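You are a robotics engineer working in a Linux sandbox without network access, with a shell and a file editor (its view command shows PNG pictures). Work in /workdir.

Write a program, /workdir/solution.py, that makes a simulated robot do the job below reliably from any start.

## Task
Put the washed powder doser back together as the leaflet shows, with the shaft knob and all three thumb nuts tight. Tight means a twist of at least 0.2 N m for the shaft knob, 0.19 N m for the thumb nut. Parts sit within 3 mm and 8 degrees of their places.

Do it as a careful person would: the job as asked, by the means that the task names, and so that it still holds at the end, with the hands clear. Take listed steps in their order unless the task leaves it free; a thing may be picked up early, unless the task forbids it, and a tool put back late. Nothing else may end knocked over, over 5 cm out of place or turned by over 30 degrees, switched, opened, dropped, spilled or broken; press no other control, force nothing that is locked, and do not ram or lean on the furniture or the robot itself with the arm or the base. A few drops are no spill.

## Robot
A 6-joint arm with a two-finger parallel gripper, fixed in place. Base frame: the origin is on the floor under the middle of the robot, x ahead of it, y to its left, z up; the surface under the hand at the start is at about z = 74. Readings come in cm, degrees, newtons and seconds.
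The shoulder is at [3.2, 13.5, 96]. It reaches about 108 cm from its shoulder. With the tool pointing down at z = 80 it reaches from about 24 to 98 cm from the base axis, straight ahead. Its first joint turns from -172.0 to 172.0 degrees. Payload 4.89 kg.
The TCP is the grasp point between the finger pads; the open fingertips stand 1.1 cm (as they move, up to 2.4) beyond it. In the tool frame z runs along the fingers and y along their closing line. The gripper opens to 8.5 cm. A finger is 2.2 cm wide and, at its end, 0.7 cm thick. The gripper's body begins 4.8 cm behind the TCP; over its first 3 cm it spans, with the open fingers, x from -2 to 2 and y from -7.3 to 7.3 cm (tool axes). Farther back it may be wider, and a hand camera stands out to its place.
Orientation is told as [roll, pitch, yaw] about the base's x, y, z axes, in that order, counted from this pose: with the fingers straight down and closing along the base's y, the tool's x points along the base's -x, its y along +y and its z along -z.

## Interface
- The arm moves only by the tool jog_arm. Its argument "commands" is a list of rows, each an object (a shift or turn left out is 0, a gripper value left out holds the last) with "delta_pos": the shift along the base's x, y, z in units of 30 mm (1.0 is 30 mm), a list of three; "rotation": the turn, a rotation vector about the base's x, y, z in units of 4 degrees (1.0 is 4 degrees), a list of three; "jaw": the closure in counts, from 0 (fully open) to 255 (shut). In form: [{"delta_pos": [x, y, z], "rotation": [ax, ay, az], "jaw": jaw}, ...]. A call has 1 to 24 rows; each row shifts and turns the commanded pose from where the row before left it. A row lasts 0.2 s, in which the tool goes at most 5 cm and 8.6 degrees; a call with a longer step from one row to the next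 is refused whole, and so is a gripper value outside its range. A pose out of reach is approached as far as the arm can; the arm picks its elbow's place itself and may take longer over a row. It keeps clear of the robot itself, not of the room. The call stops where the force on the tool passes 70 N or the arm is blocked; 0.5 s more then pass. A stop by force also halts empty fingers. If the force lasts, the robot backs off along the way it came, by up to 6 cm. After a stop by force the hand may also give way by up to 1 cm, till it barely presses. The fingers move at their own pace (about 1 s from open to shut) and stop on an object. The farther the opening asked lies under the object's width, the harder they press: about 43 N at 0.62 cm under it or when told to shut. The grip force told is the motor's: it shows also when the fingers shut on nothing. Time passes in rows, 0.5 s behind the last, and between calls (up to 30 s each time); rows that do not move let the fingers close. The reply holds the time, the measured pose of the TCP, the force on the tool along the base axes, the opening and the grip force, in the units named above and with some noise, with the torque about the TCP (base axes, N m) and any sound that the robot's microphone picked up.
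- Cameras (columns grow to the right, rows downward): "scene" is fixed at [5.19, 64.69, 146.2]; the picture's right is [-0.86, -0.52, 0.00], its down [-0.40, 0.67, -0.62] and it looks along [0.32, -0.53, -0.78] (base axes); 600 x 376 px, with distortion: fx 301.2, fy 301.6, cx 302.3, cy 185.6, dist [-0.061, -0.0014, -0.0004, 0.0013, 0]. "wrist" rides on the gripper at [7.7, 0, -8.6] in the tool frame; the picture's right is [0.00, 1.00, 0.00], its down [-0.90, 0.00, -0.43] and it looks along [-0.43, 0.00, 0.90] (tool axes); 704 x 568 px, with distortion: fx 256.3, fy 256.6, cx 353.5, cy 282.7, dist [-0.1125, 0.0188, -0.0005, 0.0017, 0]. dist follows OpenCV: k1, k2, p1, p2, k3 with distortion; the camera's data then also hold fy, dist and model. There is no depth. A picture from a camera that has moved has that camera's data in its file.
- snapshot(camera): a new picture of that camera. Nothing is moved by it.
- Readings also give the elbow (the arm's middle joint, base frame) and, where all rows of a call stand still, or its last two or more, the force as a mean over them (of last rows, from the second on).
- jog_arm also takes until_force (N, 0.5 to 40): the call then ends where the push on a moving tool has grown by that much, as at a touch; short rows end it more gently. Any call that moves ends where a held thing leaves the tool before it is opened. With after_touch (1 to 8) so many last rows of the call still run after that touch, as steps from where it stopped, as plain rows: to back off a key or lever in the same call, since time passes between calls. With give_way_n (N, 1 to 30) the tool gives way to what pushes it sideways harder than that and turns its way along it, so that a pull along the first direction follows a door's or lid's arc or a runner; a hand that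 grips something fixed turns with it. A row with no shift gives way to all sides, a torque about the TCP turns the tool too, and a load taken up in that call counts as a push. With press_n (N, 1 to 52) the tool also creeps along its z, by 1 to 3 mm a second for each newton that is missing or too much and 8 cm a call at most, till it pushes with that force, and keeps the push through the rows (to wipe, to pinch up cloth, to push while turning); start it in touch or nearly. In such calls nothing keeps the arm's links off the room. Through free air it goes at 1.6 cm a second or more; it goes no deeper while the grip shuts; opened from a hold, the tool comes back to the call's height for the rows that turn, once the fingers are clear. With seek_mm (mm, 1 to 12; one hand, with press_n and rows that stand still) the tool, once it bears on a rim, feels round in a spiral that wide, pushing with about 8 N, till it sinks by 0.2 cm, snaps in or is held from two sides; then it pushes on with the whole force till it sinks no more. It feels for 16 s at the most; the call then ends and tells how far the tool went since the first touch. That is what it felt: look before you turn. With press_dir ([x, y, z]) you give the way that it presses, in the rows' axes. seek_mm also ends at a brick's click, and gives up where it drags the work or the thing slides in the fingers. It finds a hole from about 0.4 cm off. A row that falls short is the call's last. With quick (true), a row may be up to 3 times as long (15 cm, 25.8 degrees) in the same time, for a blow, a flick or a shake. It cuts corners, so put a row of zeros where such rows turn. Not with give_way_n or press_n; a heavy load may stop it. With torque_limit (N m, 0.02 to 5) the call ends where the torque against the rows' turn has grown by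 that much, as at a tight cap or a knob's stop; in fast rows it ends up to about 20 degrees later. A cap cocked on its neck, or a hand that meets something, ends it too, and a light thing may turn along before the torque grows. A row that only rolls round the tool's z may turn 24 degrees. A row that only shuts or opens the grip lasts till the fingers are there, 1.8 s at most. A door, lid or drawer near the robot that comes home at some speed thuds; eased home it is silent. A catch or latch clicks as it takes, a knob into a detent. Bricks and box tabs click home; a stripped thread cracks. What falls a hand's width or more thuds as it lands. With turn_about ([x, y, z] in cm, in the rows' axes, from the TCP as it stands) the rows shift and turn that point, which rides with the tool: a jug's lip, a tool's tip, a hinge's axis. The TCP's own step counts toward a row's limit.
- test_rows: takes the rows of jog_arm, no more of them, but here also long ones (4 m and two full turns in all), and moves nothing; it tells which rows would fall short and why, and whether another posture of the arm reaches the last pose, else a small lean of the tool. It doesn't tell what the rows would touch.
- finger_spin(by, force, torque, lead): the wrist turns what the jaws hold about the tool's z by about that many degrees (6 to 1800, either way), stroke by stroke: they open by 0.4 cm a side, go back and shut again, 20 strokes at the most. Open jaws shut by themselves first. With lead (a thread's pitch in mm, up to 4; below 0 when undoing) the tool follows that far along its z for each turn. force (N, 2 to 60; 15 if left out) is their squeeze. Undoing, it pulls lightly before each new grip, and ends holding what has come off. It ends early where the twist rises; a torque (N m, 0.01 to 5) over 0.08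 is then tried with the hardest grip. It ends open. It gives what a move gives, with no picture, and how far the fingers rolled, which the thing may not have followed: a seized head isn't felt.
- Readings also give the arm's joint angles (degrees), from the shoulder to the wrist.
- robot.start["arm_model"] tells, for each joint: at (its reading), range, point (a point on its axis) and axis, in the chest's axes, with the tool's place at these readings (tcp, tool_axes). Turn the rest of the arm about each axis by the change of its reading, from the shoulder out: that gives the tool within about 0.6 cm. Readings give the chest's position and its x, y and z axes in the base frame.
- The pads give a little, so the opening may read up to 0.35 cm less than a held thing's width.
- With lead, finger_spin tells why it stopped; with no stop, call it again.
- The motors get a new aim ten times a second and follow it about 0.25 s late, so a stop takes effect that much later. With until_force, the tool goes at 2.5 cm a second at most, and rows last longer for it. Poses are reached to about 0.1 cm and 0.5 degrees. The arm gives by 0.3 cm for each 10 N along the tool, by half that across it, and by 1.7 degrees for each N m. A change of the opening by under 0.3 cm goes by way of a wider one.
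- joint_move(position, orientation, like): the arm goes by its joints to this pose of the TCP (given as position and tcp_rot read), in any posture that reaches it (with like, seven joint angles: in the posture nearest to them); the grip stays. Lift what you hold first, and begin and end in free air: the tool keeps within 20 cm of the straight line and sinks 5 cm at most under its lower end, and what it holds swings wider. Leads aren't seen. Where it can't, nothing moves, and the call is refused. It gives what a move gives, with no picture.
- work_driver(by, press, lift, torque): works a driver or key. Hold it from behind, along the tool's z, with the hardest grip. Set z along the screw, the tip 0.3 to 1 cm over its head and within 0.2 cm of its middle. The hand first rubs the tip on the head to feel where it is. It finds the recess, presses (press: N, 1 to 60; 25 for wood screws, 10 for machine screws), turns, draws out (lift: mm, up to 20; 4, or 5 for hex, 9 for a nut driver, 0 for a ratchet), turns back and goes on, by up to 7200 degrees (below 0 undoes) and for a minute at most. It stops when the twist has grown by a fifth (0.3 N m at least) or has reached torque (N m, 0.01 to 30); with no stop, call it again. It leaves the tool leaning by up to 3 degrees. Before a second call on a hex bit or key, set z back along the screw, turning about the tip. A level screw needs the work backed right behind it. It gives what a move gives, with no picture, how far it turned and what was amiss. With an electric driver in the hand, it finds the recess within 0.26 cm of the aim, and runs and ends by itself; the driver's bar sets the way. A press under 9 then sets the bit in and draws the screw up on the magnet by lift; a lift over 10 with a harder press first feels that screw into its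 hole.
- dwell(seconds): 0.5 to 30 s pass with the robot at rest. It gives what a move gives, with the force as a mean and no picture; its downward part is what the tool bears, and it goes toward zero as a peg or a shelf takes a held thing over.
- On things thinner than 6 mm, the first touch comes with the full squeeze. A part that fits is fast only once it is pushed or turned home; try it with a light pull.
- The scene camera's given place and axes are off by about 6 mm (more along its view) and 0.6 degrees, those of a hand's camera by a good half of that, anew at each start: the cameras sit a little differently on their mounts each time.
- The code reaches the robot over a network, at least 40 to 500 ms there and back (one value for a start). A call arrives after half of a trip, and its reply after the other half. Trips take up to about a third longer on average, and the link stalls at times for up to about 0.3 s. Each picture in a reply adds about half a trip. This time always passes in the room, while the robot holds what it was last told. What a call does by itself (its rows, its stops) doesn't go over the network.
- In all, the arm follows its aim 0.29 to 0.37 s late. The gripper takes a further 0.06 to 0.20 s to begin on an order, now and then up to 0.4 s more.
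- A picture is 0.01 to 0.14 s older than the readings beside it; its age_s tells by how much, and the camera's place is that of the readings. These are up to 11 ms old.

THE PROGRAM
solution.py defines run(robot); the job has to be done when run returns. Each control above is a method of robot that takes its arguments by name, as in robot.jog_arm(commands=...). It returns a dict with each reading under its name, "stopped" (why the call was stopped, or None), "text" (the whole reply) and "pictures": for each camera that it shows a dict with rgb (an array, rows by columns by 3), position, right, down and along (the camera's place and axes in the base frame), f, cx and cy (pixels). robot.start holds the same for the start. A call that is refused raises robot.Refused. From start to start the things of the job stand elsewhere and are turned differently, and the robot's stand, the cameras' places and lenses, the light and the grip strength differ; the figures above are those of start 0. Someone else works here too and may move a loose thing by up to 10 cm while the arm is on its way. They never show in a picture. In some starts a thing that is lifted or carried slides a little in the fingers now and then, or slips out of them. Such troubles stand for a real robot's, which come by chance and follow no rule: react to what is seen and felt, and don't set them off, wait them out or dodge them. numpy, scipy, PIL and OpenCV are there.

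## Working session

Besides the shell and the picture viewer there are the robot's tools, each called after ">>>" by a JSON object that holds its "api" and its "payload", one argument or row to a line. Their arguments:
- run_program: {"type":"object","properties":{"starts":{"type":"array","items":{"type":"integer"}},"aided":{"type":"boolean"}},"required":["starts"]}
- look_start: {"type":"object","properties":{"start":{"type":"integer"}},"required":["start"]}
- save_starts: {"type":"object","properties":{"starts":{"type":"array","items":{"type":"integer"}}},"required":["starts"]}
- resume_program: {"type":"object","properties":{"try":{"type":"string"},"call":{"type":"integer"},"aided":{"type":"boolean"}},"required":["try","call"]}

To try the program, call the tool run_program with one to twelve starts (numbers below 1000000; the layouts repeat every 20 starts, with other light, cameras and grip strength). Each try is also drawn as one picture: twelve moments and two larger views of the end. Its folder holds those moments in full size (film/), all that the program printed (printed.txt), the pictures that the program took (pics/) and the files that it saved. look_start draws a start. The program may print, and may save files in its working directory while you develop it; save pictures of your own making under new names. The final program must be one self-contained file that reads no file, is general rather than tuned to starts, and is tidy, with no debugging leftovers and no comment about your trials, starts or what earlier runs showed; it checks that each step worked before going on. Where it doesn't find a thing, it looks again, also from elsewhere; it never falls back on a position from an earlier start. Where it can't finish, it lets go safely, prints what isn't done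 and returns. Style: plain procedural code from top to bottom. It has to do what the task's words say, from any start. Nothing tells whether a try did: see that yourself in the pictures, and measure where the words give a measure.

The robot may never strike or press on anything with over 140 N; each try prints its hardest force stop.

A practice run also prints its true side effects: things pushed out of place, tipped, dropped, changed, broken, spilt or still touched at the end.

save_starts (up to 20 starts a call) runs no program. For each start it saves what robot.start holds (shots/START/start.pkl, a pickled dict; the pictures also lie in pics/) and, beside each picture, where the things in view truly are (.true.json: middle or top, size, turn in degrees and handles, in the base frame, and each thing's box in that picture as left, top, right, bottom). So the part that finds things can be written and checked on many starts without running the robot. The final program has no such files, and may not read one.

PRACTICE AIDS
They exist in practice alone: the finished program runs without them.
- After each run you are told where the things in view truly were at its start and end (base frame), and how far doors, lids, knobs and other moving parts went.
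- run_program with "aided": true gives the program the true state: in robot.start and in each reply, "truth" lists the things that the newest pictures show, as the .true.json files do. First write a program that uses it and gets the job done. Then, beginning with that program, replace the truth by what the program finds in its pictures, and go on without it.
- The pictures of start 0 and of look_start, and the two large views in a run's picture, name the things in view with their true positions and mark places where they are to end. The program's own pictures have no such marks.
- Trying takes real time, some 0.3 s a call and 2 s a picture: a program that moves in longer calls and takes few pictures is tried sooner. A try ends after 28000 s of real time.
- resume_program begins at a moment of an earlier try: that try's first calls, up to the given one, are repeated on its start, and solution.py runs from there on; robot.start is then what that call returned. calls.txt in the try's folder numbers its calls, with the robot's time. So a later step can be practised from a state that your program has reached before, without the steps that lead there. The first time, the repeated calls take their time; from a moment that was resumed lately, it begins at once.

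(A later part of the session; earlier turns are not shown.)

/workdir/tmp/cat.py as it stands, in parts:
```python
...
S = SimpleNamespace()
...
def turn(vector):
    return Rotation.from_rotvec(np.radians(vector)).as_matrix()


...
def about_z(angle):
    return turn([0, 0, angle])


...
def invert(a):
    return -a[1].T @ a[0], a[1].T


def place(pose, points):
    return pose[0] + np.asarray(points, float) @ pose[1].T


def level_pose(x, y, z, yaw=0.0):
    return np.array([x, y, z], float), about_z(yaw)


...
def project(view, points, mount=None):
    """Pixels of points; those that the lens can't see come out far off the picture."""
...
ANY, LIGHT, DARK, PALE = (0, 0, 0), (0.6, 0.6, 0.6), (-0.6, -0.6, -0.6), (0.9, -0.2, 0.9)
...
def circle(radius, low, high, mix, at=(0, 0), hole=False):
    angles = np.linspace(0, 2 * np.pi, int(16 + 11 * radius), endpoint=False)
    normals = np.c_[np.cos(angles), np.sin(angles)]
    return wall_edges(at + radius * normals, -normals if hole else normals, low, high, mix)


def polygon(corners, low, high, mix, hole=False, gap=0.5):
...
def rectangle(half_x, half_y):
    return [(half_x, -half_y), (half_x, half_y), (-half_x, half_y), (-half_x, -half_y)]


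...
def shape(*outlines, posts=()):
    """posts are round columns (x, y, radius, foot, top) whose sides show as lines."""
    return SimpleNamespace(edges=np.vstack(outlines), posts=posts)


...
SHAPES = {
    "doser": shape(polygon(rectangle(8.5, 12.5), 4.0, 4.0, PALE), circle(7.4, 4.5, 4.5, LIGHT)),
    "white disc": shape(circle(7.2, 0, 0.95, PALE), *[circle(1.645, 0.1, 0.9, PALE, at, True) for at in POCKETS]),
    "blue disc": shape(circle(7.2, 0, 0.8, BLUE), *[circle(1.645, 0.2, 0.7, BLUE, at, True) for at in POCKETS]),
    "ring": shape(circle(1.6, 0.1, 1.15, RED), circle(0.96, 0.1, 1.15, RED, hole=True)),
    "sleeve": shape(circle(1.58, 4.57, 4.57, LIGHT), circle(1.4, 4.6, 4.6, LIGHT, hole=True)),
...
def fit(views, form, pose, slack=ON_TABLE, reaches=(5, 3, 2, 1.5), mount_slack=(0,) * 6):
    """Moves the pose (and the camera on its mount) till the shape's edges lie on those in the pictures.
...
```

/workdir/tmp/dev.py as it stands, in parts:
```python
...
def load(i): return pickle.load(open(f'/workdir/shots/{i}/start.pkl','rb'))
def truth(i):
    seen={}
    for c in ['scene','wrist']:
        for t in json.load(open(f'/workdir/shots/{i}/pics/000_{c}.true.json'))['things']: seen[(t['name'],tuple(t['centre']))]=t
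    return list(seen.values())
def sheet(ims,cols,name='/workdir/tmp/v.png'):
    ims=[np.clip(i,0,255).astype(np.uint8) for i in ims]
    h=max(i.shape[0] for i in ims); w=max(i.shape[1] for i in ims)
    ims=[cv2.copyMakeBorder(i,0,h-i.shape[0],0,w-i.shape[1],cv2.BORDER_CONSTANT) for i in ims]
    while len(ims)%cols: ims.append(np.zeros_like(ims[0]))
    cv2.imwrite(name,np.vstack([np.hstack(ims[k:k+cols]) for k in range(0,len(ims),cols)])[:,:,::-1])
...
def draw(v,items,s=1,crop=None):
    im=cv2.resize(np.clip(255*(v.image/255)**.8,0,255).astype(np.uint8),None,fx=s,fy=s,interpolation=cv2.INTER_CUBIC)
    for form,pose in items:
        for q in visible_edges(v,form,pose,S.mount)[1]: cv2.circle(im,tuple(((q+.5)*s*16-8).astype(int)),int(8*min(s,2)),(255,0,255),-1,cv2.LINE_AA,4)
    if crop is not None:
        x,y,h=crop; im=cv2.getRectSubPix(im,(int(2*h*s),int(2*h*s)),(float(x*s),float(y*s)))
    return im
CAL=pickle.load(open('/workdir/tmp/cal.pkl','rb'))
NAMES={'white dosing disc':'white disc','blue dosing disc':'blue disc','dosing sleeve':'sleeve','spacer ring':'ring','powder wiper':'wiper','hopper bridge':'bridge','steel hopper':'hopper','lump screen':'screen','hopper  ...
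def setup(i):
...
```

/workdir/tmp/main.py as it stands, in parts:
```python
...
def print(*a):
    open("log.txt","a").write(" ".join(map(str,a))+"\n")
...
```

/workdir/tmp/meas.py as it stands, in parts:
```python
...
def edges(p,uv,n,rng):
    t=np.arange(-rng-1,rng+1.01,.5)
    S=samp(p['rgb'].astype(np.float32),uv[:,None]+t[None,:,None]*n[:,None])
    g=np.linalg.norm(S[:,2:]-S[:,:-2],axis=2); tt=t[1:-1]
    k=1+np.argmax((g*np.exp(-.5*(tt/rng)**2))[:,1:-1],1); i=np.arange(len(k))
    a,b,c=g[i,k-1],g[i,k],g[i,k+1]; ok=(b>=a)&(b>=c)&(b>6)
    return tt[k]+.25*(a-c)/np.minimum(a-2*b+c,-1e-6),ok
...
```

View /workdir/tmp/v.png

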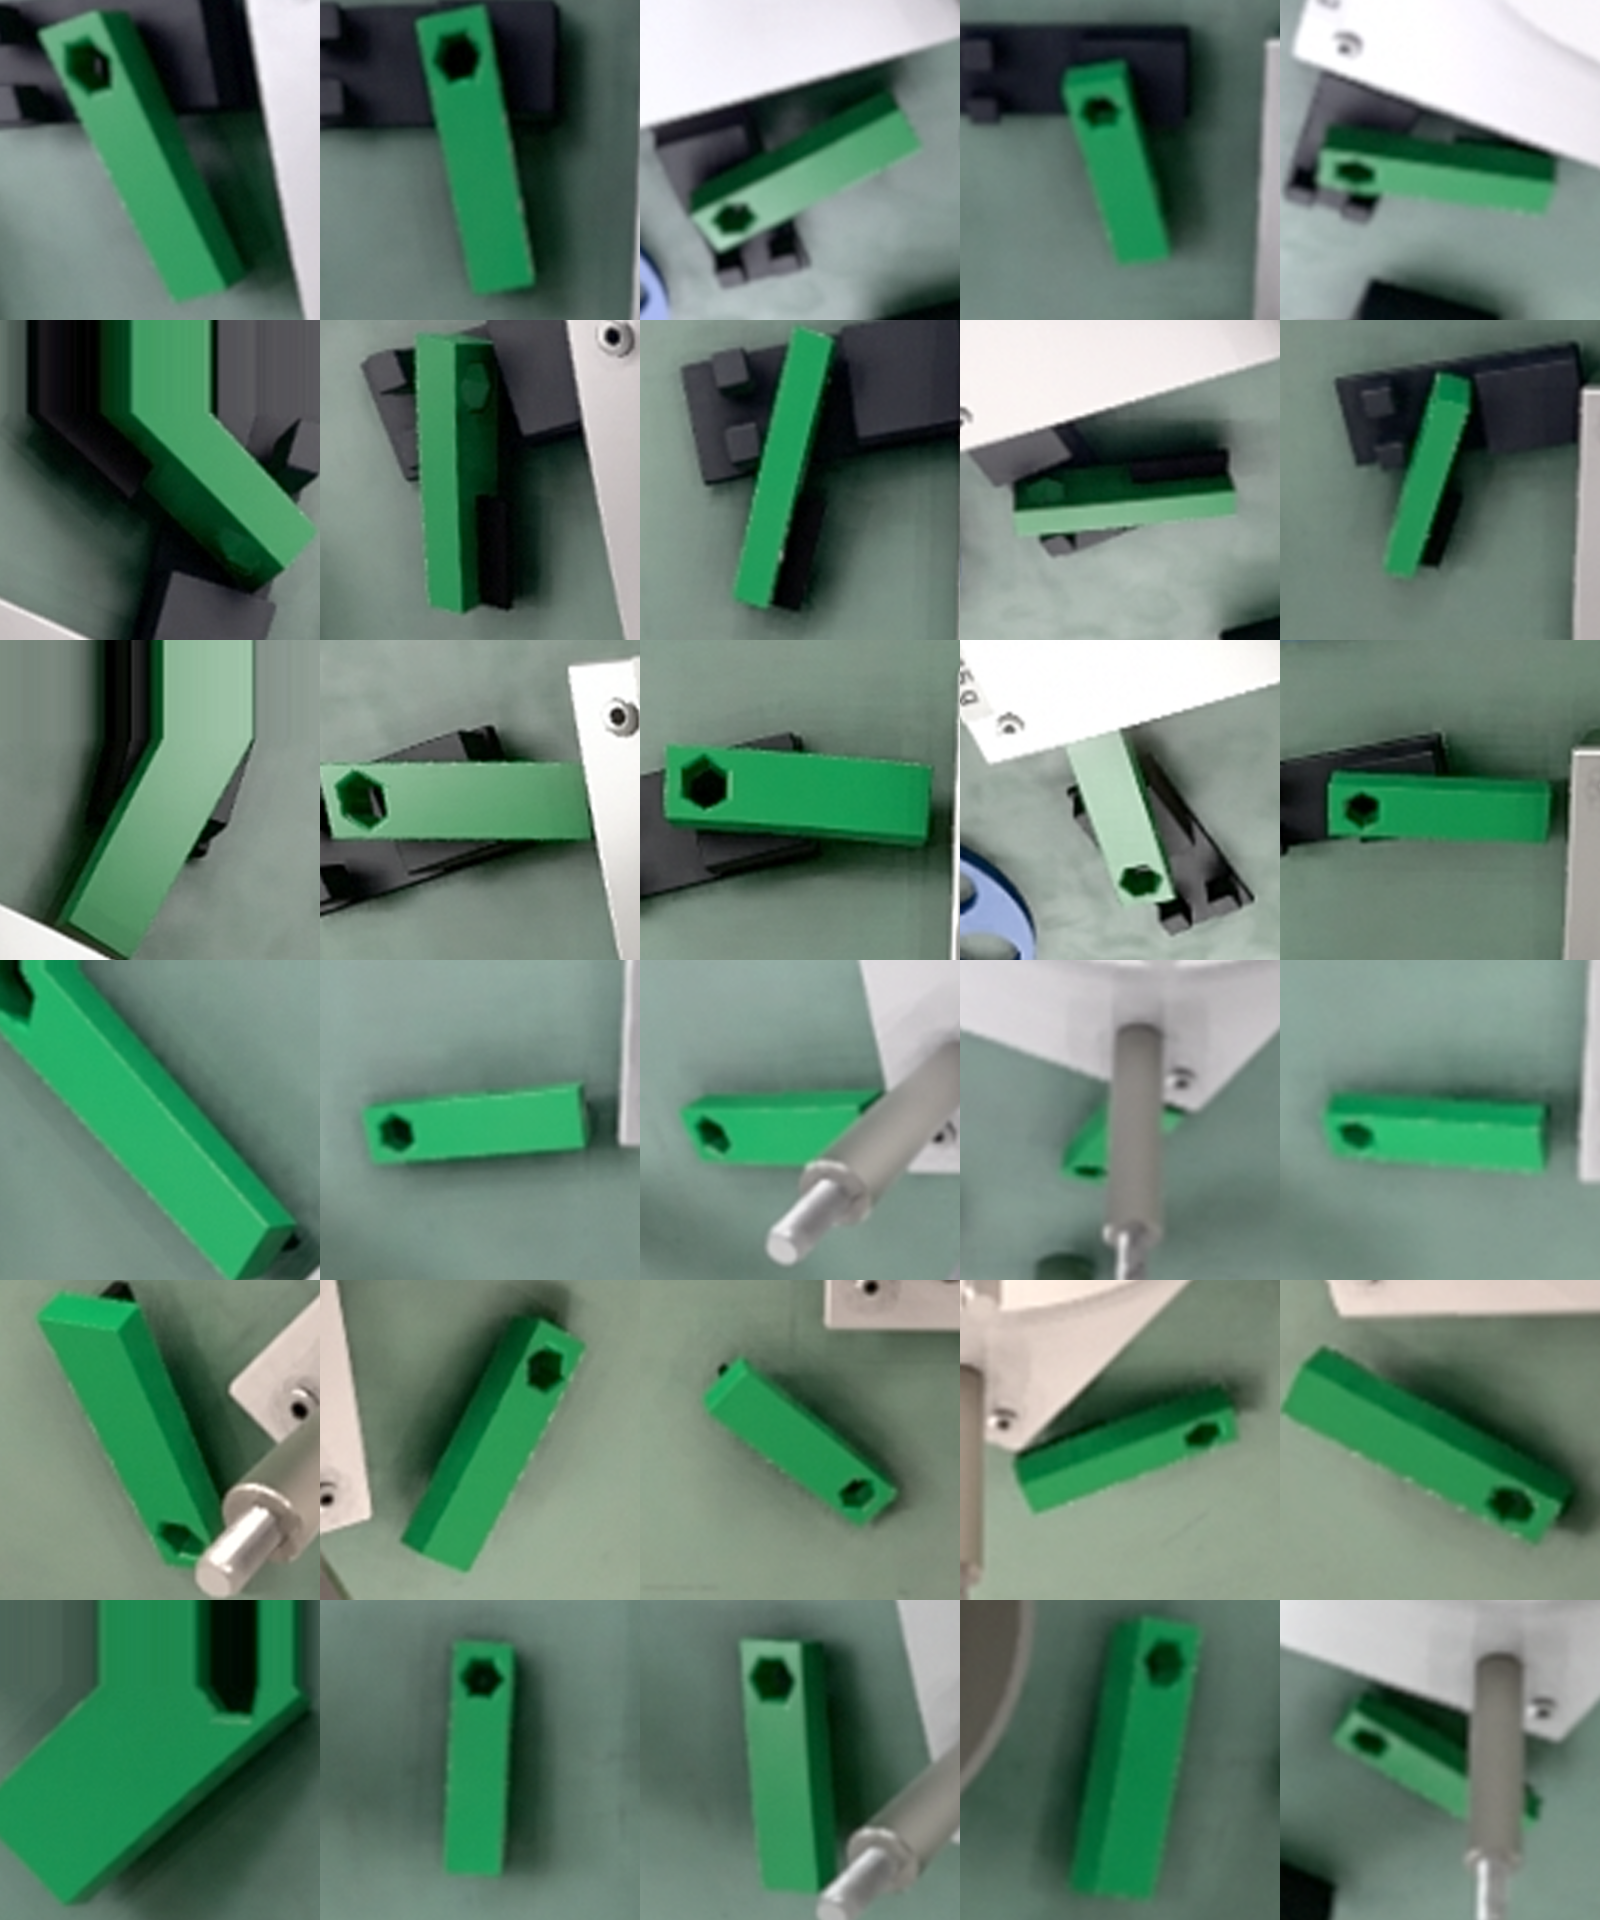

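```bash
cd /workdir && cat > tmp/t5.py <<'E'
exec(open('/workdir/tmp/dev.py').read())
def moved(form,pose):
    e=form.edges.copy(); e[:,:3]=place(pose,e[:,:3]); e[:,3:6]=e[:,3:6]@pose[1].T; e[:,6:9]=e[:,6:9]@pose[1].T; return e
M={}
for i in (0,1,2,7,8,9,12,13,15):
    views,T=setup(i)
    E=[]
    for t in T:
        k=NAMES[t['name']]
        if k in('sleeve','ring','bridge','nut','hopper'):
            E.append(moved(SHAPES[k],level_pose(*t['centre'][:2],t['foot_top_z'][0],t['yaw'])))
    form=shape(*E); m0=S.mount.copy()
    p,m,sup,n=fit(views,form,level_pose(0,0,0),(0,)*6,mount_slack=(.5,.5,.5,.5,.5,.5))
    S.mount=m; M[i]=m
    r=[]
    for f in (shape(polygon(rectangle(8.5,12.5),4.0,4.0,PALE)),shape(circle(7.4,4.5,4.5,LIGHT))):
        q,_,s2,n2=fit(views,f,S.base,(1,1,1,0,0,1))
        r.append((q[0].round(3),round(s2,2)))
    print(i,'dm',(m-m0).round(3),round(sup,2),r, S.base[0])
pickle.dump(M,open('tmp/M.pkl','wb'))
E
python3 tmp/t5.py
```

```text
0 dm [ 0.036 -0.035  0.061 -0.059 -0.048  0.021] 0.79 [(array([53.999, 25.003, 73.902]), 0.85), (array([53.982, 24.983, 74.031]), 0.87)] [53.985 24.984 74.   ]
1 dm [ 0.045 -0.003  0.109 -0.087 -0.015  0.037] 0.74 [(array([ 59.399, -31.11 ,  73.905]), 0.74), (array([ 59.35 , -31.119,  74.042]), 0.76)] [ 59.31 -31.09  74.  ]
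2 dm [ 0.043 -0.015  0.057 -0.044 -0.043  0.013] 0.83 [(array([ 73.536, -31.105,  73.908]), 0.9), (array([ 73.507, -31.113,  74.038]), 0.86)] [ 73.493 -31.114  74.   ]
7 dm [ 0.089 -0.09   0.073 -0.138 -0.004  0.046] 0.77 [(array([ 52.32 , -31.1  ,  73.897]), 0.68), (array([ 52.296, -31.131,  74.047]), 0.72)] [ 52.249 -31.17   74.   ]
8 dm [ 0.087 -0.032  0.048 -0.031 -0.013  0.054] 0.76 [(array([ 48.78 , -34.662,  73.909]), 0.78), (array([ 48.738, -34.676,  74.033]), 0.79)] [ 48.704 -34.711  74.   ]
9 dm [ 0.046 -0.07   0.034 -0.123  0.009  0.054] 0.75 [(array([ 48.798, -34.66 ,  73.915]), 0.83), (array([ 48.733, -34.675,  74.055]), 0.85)] [ 48.734 -34.691  74.   ]
12 dm [ 0.018 -0.086  0.019 -0.105 -0.001 -0.011] 0.81 [(array([69.027, 30.034, 73.899]), 0.89), (array([69.009, 30.002, 74.035]), 0.88)] [69.028 30.011 74.   ]
13 dm [ 0.017 -0.081  0.064 -0.106  0.012  0.036] 0.85 [(array([ 59.419, -24.062,  73.889]), 0.89), (array([ 59.375, -24.07 ,  74.037]), 0.84)] [ 59.379 -24.084  74.   ]
15 dm [-0.024 -0.044  0.086 -0.08   0.002  0.016] 0.83 [(array([ 55.911, -34.631,  73.877]), 0.84), (array([ 55.876, -34.636,  74.013]), 0.84)] [ 55.88  -34.613  74.   ]
```

```bash
cd /workdir && cat > tmp/t6.py <<'E'
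exec(open('/workdir/tmp/dev.py').read())
M=pickle.load(open('tmp/M.pkl','rb'))
i=13
views,T=setup(i); S.mount=M[i]
ims=[]
for v in (views[9],views[10],views[11],views[12]):
    px=project(v,place(S.base,[[0,0,5]]))[0]
    ims.append(draw(v,[(SHAPES['doser'],S.base)],2.5,(px[0],px[1],185)))
sheet(ims,2)
E
python3 tmp/t6.py
```

```text
(no output)
```

View /workdir/tmp/v.png

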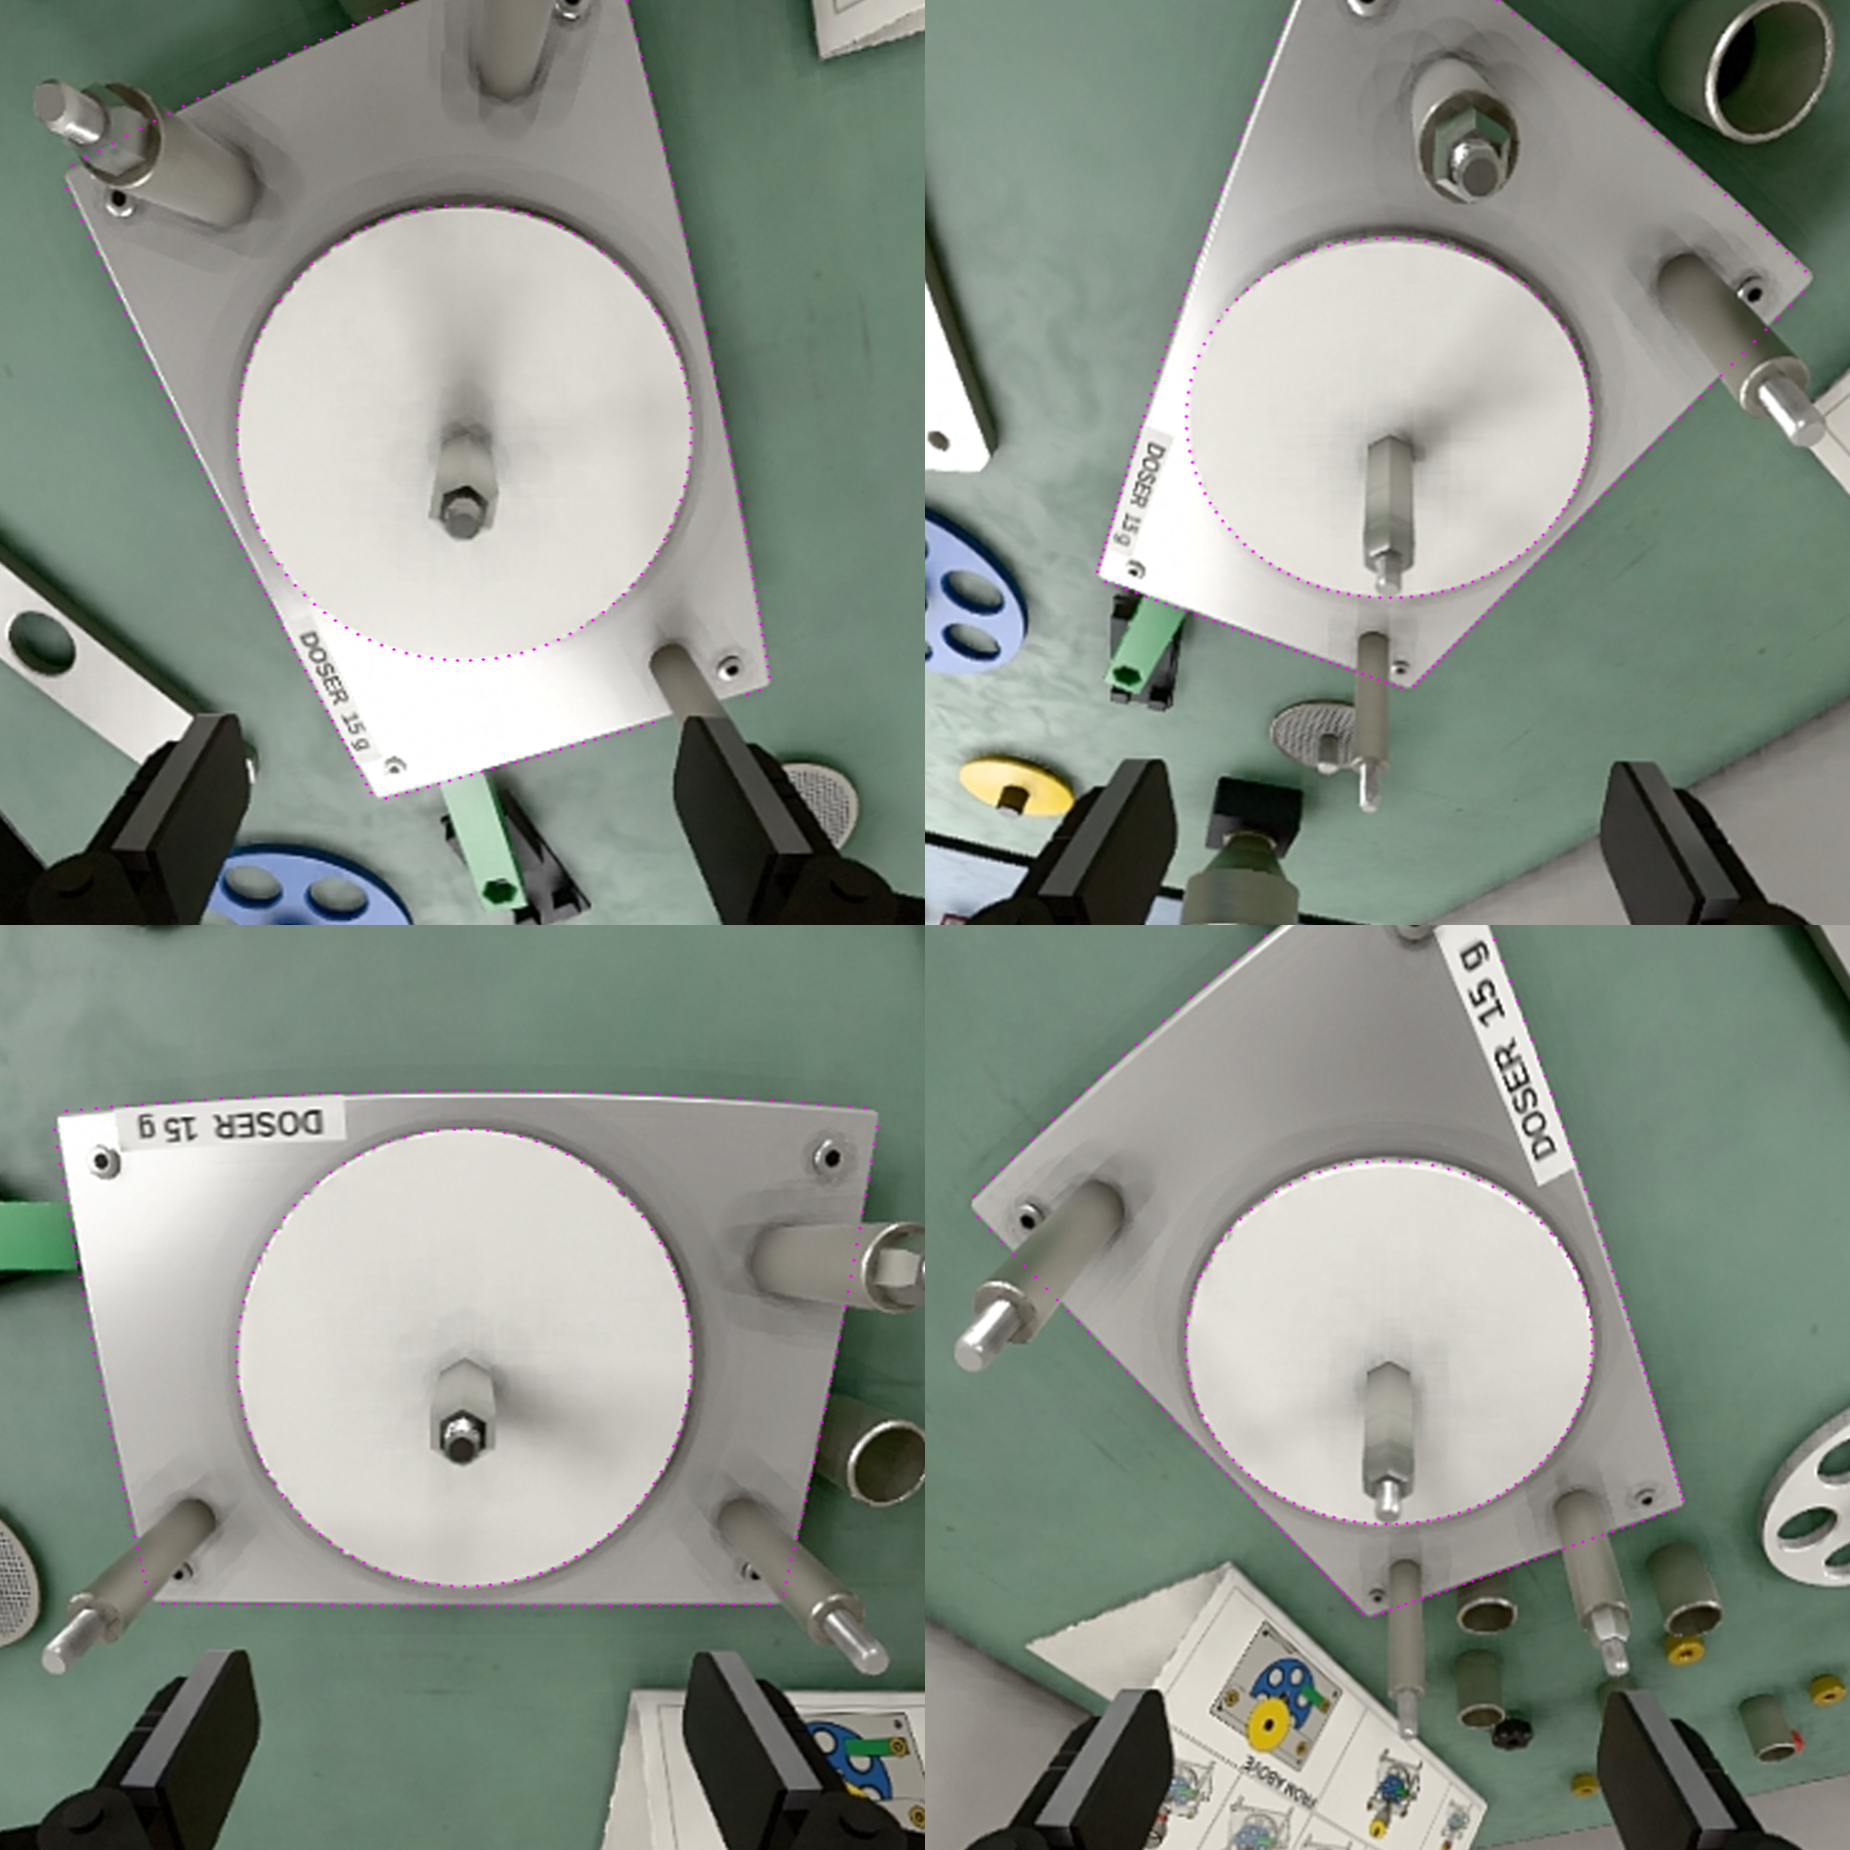

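```bash
cd /workdir && cat > tmp/t7.py <<'E'
exec(open('/workdir/tmp/dev.py').read())
M=pickle.load(open('tmp/M.pkl','rb'))
posts=[(-4,10,1.0,5.5,10),(4.8,10,.8,5.5,11),(4.8,-10,.8,5.5,11)]
studs=[(-4,10,.4,11.8,12.5),(4.8,10,.4,11.5,13),(4.8,-10,.4,11.5,13)]
forms={'a':shape(polygon(rectangle(8.5,12.5),3.9,3.9,PALE),circle(7.4,4.5,4.5,LIGHT)),
'b':shape(polygon(rectangle(8.5,12.5),3.1,3.9,PALE),circle(7.4,4.5,4.5,LIGHT)),
'c':shape(polygon(rectangle(8.5,12.5),3.9,3.9,PALE),circle(7.37,4.5,4.5,LIGHT),posts=posts),
'd':shape(polygon(rectangle(8.5,12.5),3.9,3.9,PALE),posts=posts+studs),
}
near=np.array([0,2.5,12.5])
for name,f in forms.items():
  D=[]
  for i in M:
    views,T=setup(i)
    q,m,s,n=fit(views,f,S.base,(1,1,0,0,0,1),mount_slack=(.5,)*6)
    e=(m[:3]+turn(m[3:])@near)-(M[i][:3]+turn(M[i][3:])@near)
    D.append(np.r_[m-M[i],e,s])
  D=np.array(D); print(name,D.mean(0),'\n ',D.std(0))
E
python3 tmp/t7.py
```

```text
a [-0.043 -0.004  0.005  0.039  0.025 -0.026 -0.036 -0.013  0.007  0.871] 
  [0.032 0.028 0.021 0.032 0.012 0.019 0.031 0.024 0.021 0.018]
b [-0.039 -0.009  0.034  0.064  0.014 -0.028 -0.034 -0.023  0.037  0.801] 
  [0.033 0.029 0.026 0.029 0.014 0.016 0.032 0.025 0.026 0.016]
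c [-0.048 -0.022  0.006  0.     0.032 -0.015 -0.041 -0.022  0.006  0.844] 
  [0.026 0.026 0.019 0.035 0.019 0.016 0.027 0.023 0.019 0.023]
d [-0.052 -0.021 -0.001 -0.     0.037 -0.014 -0.043 -0.021 -0.001  0.848] 
  [0.025 0.024 0.019 0.034 0.021 0.017 0.027 0.022 0.018 0.027]
```

```bash
cd /workdir && cat > tmp/t8.py <<'E'
exec(open('/workdir/tmp/dev.py').read())
B=pickle.load(open('tmp/bases.pkl','rb'))
print(type(B), B[0] if not isinstance(B,dict) else B[0])
E
python3 tmp/t8.py
```

```text
<class 'dict'> (array([53.5, 25. , 74. ]), array([[1., 0., 0.],
       [0., 1., 0.],
       [0., 0., 1.]]))
```

```bash
cd /workdir && cat > tmp/t8.py <<'E'
exec(open('/workdir/tmp/dev.py').read())
B=pickle.load(open('tmp/bases.pkl','rb'))
ims=[]; s=3.6
for i in range(20):
    b=CAL[i][0] if i in CAL else B[i]
    if b[1][0,0]<0: b=b[0],b[1]@about_z(180)
    im=np.full((290,480,3),235,np.uint8)
    def px(P): 
        q=place(invert(b),np.atleast_2d(P)); return np.c_[240-q[:,1]*s,140-q[:,0]*s]
    def poly(P,c,t=1): cv2.polylines(im,[(px(P)*16).astype(np.int32)],True,c,t,cv2.LINE_AA,4)
    def circ(p,r,c): poly([[p[0]+r*np.cos(a),p[1]+r*np.sin(a),74] for a in np.linspace(0,6.28,90)],c)
    poly(place(b,[(x,y,0) for x,y in rectangle(8.5,12.5)]),(0,0,0))
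    circ((6,0),92,(255,120,120)); circ((6,0),30,(255,120,120))
    col={'white disc':(120,120,120),'blue disc':(0,0,255),'sleeve':(0,130,130),'ring':(255,0,0),'wiper':(0,180,0),'bridge':(160,0,160),'hopper':(0,0,0),'screen':(150,150,220),'lid':(200,170,0),'knob':(0,0,0),'nut':(200,120,0)}
    for t in truth(i):
        if t['name'] not in NAMES: continue
        k=NAMES[t['name']]
        if k in('wiper','bridge'): poly(place(level_pose(*t['centre'],t['yaw']),[(x,y,0) for x,y in rectangle(t['size'][0]/2,t['size'][1]/2)]),col[k])
        else: circ(t['centre'],t['size'][0]/2,col[k])
    cv2.putText(im,f'{i} {b[0][:2].round()}',(5,15),0,.5,(0,0,0)); cv2.rectangle(im,(0,0),(479,289),(0,0,0))
    ims.append(im)
sheet(ims,4)
E
python3 tmp/t8.py
```

```text
(no output)
```

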